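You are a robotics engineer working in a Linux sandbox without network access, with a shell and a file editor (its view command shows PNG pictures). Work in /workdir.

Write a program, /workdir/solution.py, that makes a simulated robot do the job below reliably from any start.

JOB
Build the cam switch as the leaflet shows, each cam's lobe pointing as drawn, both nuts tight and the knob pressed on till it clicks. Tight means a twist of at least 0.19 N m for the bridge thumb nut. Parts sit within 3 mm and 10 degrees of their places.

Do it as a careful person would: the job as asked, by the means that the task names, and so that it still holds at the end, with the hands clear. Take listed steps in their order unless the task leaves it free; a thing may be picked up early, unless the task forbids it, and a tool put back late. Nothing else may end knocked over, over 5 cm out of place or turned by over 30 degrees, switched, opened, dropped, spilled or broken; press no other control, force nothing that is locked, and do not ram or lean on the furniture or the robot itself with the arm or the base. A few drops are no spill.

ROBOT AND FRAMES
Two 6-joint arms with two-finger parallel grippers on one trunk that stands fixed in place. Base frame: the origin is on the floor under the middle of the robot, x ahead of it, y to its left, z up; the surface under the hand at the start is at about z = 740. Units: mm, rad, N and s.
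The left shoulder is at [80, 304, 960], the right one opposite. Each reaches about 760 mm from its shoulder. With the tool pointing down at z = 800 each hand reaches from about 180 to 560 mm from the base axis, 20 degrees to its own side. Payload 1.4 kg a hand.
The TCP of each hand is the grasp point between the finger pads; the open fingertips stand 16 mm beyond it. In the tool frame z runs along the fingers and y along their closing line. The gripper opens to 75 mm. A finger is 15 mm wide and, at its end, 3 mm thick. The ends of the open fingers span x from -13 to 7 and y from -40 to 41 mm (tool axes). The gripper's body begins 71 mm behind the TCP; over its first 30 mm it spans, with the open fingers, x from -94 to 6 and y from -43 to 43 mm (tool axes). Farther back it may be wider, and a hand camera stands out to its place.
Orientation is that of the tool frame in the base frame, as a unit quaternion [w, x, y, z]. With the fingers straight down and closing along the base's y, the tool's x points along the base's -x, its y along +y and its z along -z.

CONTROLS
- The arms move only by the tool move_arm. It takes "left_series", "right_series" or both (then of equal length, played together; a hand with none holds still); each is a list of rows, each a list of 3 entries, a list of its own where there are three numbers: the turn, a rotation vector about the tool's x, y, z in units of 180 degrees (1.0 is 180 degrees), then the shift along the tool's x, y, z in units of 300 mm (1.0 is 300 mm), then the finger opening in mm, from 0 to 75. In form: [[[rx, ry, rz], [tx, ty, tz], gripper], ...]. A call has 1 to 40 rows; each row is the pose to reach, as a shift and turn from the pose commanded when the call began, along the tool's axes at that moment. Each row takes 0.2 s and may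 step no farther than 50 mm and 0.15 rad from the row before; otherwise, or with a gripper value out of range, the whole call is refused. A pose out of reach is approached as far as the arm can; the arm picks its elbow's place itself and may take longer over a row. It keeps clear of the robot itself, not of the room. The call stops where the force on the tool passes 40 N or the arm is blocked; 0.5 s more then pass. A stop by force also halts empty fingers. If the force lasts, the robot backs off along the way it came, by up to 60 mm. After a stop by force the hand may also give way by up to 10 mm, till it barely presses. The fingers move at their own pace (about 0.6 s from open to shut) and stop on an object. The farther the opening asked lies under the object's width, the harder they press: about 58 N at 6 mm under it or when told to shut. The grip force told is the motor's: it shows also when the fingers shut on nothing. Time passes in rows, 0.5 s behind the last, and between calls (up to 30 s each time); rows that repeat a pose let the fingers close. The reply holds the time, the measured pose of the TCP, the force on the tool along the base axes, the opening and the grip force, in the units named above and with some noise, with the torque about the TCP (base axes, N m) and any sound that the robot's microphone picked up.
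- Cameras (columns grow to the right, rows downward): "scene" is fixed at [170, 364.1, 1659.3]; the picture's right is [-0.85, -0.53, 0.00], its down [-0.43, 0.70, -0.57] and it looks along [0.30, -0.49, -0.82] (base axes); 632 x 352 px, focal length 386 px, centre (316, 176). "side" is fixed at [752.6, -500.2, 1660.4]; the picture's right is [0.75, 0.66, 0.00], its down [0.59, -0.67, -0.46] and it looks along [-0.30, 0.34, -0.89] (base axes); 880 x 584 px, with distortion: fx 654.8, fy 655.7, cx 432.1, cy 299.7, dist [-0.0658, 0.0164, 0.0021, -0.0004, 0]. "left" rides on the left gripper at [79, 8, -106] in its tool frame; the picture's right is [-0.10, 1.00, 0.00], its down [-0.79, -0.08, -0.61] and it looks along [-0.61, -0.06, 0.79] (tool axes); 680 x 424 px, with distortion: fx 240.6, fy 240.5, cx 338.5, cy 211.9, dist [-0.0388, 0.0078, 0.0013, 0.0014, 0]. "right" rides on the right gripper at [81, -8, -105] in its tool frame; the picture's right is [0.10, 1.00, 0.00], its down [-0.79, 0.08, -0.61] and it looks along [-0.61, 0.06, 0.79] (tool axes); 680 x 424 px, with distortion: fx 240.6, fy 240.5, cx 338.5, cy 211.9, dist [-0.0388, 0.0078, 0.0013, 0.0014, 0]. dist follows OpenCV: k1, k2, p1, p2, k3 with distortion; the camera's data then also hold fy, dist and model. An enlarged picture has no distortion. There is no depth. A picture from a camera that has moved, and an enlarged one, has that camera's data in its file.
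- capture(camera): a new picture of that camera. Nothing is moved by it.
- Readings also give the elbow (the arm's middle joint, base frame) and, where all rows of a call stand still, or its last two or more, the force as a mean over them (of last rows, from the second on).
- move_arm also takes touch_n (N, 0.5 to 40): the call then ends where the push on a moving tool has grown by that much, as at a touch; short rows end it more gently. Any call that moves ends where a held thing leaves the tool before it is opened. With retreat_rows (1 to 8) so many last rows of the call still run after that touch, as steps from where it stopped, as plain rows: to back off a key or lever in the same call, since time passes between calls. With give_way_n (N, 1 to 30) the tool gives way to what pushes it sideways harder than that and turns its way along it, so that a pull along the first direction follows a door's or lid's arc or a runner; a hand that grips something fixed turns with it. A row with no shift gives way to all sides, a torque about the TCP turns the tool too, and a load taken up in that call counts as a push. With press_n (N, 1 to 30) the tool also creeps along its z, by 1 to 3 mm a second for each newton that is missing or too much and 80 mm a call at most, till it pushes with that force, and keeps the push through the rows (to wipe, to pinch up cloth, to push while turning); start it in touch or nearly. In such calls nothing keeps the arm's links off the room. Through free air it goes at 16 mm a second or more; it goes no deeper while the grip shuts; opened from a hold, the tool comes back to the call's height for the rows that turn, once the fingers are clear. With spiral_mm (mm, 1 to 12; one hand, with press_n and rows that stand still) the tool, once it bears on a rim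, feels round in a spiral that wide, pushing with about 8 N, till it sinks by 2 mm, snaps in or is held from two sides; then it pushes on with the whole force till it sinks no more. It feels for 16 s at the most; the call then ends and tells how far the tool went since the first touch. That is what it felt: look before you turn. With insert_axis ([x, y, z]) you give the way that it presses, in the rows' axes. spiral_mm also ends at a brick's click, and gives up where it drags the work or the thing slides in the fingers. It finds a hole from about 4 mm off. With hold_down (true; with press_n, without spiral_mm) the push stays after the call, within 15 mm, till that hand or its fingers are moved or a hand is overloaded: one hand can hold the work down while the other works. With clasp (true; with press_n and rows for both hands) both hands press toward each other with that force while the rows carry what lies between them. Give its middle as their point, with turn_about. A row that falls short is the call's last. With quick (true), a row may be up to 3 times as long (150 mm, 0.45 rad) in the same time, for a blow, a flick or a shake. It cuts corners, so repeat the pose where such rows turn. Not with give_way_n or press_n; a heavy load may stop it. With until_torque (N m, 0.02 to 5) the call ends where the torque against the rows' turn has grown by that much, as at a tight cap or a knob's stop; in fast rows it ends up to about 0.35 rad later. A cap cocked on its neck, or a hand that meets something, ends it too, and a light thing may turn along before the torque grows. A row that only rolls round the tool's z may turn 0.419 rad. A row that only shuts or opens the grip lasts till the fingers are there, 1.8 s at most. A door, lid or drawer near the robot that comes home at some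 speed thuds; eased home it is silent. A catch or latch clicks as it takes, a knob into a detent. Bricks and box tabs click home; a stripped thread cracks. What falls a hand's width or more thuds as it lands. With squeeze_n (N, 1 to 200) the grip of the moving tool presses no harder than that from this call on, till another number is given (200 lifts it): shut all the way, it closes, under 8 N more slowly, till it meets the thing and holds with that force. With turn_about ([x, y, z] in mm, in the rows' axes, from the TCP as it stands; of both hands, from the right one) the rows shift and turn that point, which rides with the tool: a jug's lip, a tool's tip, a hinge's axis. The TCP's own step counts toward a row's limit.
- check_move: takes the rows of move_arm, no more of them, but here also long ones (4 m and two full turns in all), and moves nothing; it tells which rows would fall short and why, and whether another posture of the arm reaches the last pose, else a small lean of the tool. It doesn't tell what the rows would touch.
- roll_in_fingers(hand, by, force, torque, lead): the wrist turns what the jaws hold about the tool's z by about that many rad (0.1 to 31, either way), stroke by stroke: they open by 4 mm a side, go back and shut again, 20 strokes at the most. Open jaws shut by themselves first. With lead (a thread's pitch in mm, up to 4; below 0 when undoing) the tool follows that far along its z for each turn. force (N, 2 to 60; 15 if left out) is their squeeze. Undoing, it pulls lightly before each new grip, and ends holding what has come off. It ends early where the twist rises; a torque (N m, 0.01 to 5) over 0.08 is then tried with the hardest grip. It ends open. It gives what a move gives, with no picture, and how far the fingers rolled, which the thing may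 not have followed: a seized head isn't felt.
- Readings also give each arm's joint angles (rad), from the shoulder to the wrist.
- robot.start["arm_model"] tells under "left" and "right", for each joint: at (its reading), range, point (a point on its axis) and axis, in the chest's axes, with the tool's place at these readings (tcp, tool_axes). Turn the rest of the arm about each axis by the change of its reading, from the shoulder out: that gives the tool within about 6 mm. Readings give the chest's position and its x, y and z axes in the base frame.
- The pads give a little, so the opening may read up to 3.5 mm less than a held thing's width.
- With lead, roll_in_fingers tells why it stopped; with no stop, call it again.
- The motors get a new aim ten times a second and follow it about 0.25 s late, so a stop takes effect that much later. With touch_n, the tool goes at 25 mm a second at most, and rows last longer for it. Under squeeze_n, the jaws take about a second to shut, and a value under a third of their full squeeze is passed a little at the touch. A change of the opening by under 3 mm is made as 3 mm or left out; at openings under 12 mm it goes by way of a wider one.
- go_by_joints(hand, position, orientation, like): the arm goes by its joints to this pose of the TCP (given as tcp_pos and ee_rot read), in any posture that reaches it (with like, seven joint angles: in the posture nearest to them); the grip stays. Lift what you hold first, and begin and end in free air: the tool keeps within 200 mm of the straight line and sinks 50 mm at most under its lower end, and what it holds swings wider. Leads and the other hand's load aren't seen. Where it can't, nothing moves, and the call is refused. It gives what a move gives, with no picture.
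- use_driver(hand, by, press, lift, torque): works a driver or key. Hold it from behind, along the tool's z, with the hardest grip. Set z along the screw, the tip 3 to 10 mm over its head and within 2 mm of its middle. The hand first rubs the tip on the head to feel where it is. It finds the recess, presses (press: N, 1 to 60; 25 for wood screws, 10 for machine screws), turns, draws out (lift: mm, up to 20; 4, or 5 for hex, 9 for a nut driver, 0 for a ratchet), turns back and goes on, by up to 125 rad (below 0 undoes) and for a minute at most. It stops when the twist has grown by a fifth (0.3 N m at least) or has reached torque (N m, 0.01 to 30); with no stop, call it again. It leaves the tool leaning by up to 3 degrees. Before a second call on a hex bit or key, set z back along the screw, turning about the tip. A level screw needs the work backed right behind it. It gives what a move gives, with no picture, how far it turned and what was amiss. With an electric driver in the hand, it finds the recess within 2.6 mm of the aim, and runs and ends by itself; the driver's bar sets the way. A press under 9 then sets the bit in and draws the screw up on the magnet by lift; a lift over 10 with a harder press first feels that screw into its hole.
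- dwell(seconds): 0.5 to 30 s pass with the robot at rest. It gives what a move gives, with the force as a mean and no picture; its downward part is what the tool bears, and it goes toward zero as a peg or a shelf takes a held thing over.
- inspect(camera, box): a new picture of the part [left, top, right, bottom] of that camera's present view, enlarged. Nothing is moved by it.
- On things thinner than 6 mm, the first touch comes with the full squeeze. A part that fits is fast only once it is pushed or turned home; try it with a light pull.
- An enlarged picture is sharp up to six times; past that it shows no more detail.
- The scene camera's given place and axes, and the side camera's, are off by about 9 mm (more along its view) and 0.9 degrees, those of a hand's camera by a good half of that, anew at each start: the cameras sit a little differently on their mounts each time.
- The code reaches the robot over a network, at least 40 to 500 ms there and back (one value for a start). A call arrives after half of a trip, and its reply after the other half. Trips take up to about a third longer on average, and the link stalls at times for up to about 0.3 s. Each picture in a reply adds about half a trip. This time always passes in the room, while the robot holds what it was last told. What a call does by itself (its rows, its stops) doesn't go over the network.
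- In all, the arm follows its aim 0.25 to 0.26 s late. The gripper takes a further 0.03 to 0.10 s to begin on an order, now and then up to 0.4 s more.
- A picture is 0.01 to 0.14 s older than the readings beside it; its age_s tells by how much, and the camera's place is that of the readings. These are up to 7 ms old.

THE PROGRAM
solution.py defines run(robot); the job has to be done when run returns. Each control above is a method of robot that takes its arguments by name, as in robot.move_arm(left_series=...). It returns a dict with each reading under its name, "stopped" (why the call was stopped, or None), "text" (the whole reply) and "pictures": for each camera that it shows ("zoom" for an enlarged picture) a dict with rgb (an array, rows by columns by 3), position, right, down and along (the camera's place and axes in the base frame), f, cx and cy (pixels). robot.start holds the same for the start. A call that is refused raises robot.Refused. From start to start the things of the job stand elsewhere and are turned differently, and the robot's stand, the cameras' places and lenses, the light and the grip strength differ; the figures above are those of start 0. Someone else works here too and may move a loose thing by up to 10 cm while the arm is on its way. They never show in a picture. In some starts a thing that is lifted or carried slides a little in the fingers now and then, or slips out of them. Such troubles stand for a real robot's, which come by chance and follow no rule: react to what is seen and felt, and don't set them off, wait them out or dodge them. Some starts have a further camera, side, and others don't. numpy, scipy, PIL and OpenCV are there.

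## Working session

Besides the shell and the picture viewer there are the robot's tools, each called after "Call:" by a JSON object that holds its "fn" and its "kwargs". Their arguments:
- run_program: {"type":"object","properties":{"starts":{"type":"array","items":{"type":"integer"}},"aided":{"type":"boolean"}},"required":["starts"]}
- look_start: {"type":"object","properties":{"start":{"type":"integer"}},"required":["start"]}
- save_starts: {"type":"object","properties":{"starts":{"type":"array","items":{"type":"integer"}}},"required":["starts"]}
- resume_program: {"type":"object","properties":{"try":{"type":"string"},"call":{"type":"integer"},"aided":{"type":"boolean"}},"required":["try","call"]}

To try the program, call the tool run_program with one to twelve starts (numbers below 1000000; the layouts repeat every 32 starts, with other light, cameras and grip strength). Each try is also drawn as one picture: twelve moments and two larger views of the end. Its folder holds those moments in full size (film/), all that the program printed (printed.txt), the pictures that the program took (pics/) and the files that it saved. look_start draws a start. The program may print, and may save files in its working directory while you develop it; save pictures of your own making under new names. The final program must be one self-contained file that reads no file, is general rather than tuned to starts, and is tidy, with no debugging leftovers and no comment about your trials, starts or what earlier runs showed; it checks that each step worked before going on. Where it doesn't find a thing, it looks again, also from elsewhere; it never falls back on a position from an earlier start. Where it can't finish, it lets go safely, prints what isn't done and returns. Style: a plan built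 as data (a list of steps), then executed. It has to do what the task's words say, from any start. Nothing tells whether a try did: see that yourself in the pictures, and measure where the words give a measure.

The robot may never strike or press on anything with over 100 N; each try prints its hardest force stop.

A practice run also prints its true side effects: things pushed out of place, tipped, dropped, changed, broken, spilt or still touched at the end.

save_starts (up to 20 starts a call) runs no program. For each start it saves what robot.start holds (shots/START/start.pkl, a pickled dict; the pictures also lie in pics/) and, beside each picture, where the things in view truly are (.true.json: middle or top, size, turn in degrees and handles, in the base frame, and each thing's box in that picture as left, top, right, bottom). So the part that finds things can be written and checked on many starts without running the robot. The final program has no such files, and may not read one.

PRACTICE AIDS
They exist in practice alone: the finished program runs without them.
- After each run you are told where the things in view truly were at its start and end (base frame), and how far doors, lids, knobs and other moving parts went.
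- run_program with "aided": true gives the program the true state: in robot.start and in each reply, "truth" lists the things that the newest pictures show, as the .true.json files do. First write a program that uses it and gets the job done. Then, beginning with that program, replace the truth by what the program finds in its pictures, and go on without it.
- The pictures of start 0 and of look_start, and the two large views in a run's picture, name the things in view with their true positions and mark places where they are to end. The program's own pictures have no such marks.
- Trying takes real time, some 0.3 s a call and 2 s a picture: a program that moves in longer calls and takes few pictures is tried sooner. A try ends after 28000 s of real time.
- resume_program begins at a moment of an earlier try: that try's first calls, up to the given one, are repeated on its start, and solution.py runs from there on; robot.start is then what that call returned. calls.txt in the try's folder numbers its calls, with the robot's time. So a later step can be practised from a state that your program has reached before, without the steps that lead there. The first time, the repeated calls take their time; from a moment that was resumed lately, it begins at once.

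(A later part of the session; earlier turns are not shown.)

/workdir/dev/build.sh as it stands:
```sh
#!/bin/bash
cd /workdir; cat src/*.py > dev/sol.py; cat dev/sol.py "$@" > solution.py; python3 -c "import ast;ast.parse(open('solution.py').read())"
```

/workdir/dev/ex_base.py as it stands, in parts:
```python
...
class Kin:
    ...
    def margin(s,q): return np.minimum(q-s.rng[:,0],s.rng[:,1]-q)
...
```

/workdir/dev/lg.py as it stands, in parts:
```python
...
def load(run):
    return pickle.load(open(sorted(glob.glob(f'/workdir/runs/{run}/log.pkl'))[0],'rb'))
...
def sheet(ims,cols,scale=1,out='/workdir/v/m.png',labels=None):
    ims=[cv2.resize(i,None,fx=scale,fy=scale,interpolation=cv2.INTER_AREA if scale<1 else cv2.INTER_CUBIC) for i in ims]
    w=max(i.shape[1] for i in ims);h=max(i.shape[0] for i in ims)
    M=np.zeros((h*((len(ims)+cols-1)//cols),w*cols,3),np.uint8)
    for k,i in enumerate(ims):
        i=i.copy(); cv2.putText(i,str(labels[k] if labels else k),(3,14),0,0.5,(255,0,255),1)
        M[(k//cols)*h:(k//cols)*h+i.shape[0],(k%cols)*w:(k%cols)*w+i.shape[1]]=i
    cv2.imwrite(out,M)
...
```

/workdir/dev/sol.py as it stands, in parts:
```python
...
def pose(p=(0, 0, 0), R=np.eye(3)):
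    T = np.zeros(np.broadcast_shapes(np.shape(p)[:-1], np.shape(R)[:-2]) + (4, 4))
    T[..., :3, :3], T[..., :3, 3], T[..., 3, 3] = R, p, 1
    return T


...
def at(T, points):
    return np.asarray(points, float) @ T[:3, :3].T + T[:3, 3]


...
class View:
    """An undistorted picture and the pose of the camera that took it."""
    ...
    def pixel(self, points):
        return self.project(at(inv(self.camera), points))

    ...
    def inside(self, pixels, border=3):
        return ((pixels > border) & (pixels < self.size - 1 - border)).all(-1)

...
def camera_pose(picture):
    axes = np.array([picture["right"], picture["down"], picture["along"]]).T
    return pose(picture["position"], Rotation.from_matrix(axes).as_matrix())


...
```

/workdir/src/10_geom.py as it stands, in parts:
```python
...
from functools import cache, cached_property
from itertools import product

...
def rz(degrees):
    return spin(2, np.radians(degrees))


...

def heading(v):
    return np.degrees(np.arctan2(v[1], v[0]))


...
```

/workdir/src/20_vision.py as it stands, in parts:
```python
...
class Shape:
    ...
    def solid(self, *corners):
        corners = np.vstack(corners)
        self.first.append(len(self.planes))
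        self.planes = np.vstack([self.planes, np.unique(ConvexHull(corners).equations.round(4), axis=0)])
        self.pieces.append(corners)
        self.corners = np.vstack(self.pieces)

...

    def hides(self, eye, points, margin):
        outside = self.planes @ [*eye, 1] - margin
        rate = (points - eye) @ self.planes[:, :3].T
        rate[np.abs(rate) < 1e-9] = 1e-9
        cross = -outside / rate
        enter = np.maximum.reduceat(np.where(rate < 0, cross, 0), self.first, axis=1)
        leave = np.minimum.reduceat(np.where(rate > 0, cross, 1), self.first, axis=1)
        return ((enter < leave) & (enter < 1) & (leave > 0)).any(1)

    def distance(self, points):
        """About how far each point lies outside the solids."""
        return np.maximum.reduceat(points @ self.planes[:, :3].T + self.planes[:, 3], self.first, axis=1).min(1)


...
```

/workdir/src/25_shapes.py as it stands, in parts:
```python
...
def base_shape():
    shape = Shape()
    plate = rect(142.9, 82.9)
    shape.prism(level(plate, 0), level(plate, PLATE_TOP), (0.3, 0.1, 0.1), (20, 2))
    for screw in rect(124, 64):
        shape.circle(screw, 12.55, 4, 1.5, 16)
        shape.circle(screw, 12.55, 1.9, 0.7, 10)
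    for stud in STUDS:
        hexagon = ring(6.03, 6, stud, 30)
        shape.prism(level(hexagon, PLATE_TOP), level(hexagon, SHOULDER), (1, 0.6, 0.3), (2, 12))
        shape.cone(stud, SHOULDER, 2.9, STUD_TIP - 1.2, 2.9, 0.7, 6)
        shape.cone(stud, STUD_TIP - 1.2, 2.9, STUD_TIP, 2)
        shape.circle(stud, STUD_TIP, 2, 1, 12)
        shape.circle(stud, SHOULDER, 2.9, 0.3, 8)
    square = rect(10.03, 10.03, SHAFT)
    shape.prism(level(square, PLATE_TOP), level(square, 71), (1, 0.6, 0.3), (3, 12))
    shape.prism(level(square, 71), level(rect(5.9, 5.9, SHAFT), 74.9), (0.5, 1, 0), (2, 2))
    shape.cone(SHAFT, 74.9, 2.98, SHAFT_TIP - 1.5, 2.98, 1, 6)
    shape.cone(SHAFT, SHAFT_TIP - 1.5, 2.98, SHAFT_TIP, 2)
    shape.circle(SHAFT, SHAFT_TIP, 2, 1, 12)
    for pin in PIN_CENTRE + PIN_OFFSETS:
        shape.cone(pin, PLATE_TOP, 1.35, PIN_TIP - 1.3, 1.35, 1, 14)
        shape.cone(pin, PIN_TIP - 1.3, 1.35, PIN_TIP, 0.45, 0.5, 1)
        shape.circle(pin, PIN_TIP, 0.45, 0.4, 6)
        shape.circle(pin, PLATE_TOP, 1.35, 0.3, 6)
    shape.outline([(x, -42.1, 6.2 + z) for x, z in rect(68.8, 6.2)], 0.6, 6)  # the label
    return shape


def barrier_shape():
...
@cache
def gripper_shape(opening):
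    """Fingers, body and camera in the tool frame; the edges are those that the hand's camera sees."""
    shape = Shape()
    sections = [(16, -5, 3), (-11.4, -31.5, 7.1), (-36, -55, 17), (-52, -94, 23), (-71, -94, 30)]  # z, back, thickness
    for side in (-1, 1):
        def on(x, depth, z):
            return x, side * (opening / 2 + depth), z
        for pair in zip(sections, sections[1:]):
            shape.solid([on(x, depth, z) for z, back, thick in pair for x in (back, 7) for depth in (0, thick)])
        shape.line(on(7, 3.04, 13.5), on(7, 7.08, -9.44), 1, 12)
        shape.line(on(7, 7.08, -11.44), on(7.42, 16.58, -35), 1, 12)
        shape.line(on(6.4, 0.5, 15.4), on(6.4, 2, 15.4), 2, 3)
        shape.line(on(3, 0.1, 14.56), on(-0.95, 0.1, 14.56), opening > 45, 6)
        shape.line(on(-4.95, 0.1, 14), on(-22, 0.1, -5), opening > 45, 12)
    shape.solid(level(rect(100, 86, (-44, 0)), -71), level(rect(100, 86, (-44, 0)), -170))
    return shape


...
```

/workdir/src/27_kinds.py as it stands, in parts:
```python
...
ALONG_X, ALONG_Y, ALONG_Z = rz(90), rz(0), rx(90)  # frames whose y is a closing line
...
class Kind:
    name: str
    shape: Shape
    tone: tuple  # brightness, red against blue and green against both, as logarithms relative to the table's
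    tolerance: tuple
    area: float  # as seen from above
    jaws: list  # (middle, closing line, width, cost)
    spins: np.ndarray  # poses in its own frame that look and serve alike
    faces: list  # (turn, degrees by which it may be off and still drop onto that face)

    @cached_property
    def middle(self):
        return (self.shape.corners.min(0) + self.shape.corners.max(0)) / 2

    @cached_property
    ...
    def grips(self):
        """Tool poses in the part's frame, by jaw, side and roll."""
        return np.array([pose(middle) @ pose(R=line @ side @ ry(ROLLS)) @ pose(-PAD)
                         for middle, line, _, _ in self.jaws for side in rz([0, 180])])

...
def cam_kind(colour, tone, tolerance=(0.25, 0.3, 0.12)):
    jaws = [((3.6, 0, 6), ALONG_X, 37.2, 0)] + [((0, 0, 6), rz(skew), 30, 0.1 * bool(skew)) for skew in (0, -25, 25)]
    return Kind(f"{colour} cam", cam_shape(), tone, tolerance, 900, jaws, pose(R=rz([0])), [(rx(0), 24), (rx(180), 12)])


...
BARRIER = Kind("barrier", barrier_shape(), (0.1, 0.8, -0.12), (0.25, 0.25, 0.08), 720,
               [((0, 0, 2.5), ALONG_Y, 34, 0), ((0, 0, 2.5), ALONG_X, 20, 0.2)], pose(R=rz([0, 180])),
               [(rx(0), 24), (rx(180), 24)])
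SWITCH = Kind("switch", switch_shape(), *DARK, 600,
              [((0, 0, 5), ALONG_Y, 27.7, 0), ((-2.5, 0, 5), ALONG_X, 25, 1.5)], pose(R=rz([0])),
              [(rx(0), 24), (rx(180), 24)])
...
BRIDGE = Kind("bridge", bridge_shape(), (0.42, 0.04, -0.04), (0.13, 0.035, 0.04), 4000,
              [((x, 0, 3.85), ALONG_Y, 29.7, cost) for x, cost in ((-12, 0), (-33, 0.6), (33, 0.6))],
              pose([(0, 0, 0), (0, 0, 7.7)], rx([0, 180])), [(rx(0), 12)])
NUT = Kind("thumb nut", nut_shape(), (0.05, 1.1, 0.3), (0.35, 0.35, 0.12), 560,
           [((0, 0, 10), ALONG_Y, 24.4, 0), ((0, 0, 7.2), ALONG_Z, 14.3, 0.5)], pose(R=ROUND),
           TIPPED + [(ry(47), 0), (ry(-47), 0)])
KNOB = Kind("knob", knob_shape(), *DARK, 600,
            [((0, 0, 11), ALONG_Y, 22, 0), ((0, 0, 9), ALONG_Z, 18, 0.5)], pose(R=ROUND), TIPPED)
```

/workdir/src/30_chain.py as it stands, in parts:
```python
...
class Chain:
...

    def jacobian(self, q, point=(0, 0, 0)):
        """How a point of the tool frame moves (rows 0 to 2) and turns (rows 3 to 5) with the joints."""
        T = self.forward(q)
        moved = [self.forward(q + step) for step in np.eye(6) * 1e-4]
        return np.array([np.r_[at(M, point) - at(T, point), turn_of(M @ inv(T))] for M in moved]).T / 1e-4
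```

View /workdir/start0/pics/000_side.png

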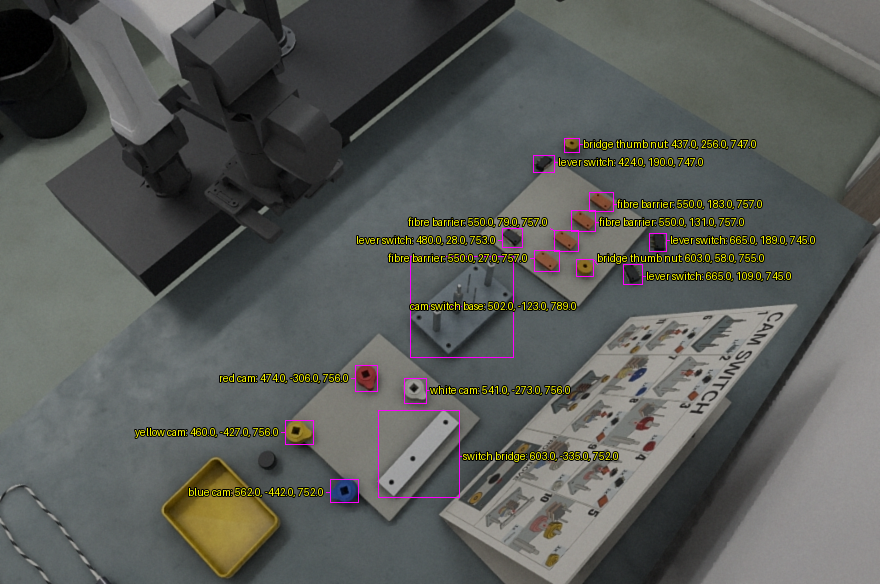

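View /workdir/v/m2.png

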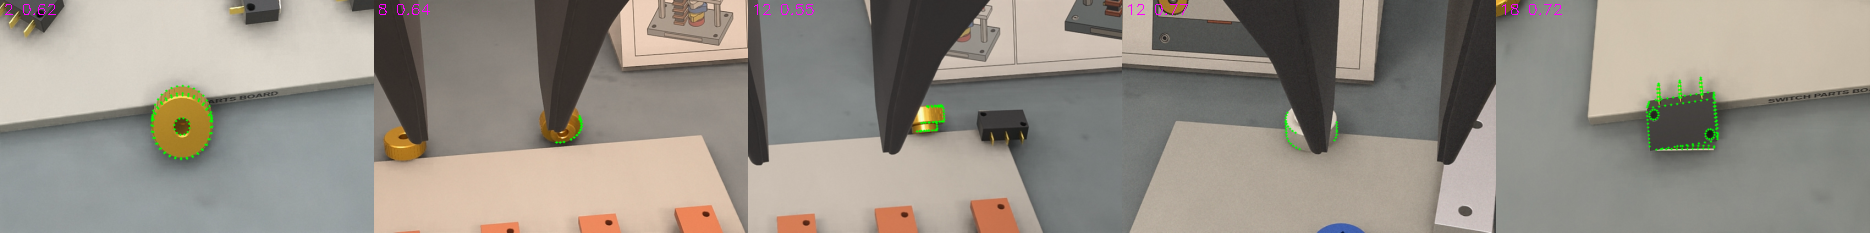

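```bash
cd /workdir; python3 - <<'E'
import re
def sub(f,a,b):
    s=open(f).read(); assert s.count(a)==1,(f,a,s.count(a)); open(f,'w').write(s.replace(a,b))
sub('src/10_geom.py','from itertools import product','from itertools import combinations, product')
sub('src/10_geom.py','''def heading(v):''','''def lean(tools):
    """Degrees by which the fingers are off straight down."""
    return np.degrees(np.arccos(np.clip(-tools[..., 2, 2], -1, 1)))


def heading(v):''')
sub('src/20_vision.py','''    def hides(self, eye, points, margin):
        outside = self.planes @ [*eye, 1] - margin
        rate = (points - eye) @ self.planes[:, :3].T
        rate[np.abs(rate) < 1e-9] = 1e-9
        cross = -outside / rate
        enter = np.maximum.reduceat(np.where(rate < 0, cross, 0), self.first, axis=1)
        leave = np.minimum.reduceat(np.where(rate > 0, cross, 1), self.first, axis=1)
        return ((enter < leave) & (enter < 1) & (leave > 0)).any(1)

    def distance(self, points):
        """About how far each point lies outside the solids."""
        return np.maximum.reduceat(points @ self.planes[:, :3].T + self.planes[:, 3], self.first, axis=1).min(1)
''','''    def crossings(self, starts, ways, margin):
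        """Where lines enter and leave each solid, grown by a margin."""
        rate = np.atleast_2d(ways) @ self.planes[:, :3].T
        rate[np.abs(rate) < 1e-9] = 1e-9
        cross = (margin - starts @ self.planes[:, :3].T - self.planes[:, 3]) / rate
        return (np.maximum.reduceat(np.where(rate < 0, cross, -np.inf), self.first, axis=1),
                np.minimum.reduceat(np.where(rate > 0, cross, np.inf), self.first, axis=1))

    def hides(self, eye, points, margin):
        enter, leave = self.crossings(eye, points - eye, margin)
        return ((enter < leave) & (enter < 1) & (leave > 0)).any(1)

    def samples(self, shares, cell):
        """Points on the solids, at most one in a cell of that size, the highest first."""
        points = np.array([a + share * (b - a) for corners in self.pieces for a, b in combinations(corners, 2)
                           for share in np.linspace(0, 1, shares)])
        points = np.vstack([self.corners, points])
        points = points[np.argsort(-points[:, 2], kind="stable")]
        return points[np.unique(np.floor(points / cell), axis=0, return_index=True)[1]]
''')
sub('src/25_shapes.py','''def gripper_shape(opening):
    """Fingers, body and camera in the tool frame; the edges are those that the hand's camera sees."""''','''def gripper_shape(opening, with_camera=False):
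    """Fingers and body in the tool frame; the edges are those that the hand's camera sees."""''')
sub('src/25_shapes.py','''-170))
    return shape
''','''-170))
    if with_camera:
        shape.solid([(x, y, z) for x, z in ((6, -135), (58, -93), (98, -121), (82, -146), (6, -170)) for y in (-32, 32)])
    return shape
''')
sub('src/27_kinds.py','jaws: list  # (middle, closing line, width, cost)','jaws: list  # (middle, closing line, width, half the height of the gripped faces, cost)')
sub('src/27_kinds.py','for middle, line, _, _ in self.jaws for side in rz([0, 180])])','''for middle, line, *_ in self.jaws for side in rz([0, 180])])

    @cached_property
    def jaw_data(self):
        """Width, half height and cost, in step with the grips."""
        return np.repeat([jaw[2:] for jaw in self.jaws], 2, axis=0).T[..., None]''')
sub('src/27_kinds.py','''jaws = [((3.6, 0, 6), ALONG_X, 37.2, 0)] + [((0, 0, 6), rz(skew), 30, 0.1 * bool(skew)) for skew in (0, -25, 25)]''','''jaws = [((3.6, 0, 6), ALONG_X, 37.2, 6, 0)] + [((0, 0, 6), rz(skew), 30, 6, abs(skew) / 200) for skew in (0, -25, 25)]''')
sub('src/27_kinds.py','ALONG_Y, 34, 0), ((0, 0, 2.5), ALONG_X, 20, 0.2)','ALONG_Y, 34, 2.5, 0), ((0, 0, 2.5), ALONG_X, 20, 2.5, 0.1)')
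sub('src/27_kinds.py','ALONG_Y, 27.7, 0), ((-2.5, 0, 5), ALONG_X, 25, 1.5)','ALONG_Y, 27.7, 5, 0), ((-2.5, 0, 5), ALONG_X, 25, 3, 3)')
sub('src/27_kinds.py','ALONG_Y, 29.7, cost)','ALONG_Y, 29.7, 3.85, cost)')
sub('src/27_kinds.py','ALONG_Y, 24.4, 0), ((0, 0, 7.2), ALONG_Z, 14.3, 0.5)','ALONG_Y, 24.4, 4, 0), ((0, 0, 7.2), ALONG_Z, 14.3, 5, 0.5)')
sub('src/27_kinds.py','ALONG_Y, 22, 0), ((0, 0, 9), ALONG_Z, 18, 0.5)','ALONG_Y, 22, 6, 0), ((0, 0, 9), ALONG_Z, 18, 7, 0.5)')
s=open('src/30_chain.py').read(); open('src/30_chain.py','w').write(s[:s.index('\n    def jacobian')])
E
ls runs/016_start1 runs/016_start1/film; python3 - <<'E'
from PIL import Image
import glob
f=sorted(glob.glob('/workdir/runs/016_start1/film/*'));print([Image.open(x).size for x in f[:2]])
E
```

```text
runs/016_start1:
calls.txt
film
film.png
log.pkl
pics
printed.txt
solution.py

runs/016_start1/film:
00_0s.png
01_7s.png
02_21s.png
03_29s.png
04_37s.png
05_42s.png
06_54s.png
07_59s.png
08_67s.png
09_76s.png
10_91s.png
11_91s.png
[(640, 400), (640, 400)]
```

```bash
cd /workdir; dev/build.sh; cd dev; cat > e1.py <<'E'
from lg import *
ims=[]
for n in range(12):
    st=pickle.load(open(f'../shots/{n}/start.pkl','rb'))
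    for cam in ('side','scene'):
        if cam not in st['pictures']: continue
        p=st['pictures'][cam]; v=View(p,camera_pose(p))
        for side in('left','right'):
            T=pose(st[side+'_tcp_pos'],Rotation.from_quat(np.roll(st[side+'_ee_rot'],-1)).as_matrix())
            c=v.pixel(at(T,[0,0,-70]))
            if not v.inside(c,70) or cam=='scene': continue
            x,y=c.astype(int); im=cv2.resize(np.ascontiguousarray(v.rgb[max(0,y-110):y+110,max(0,x-110):x+110,::-1]),None,fx=2,fy=2,interpolation=cv2.INTER_CUBIC)
            im=np.uint8(255*(im/255)**0.6)
            for pc in gripper_shape(75,True).pieces:
                u=(v.pixel(at(T,pc))-[max(0,x-110),max(0,y-110)])*2
                cv2.polylines(im,[cv2.convexHull(u.astype(np.int32))],True,(0,255,0),1)
            ims.append(im)
sheet(ims[:6],3)
E
python3 e1.py
```

```text
(no output)
```

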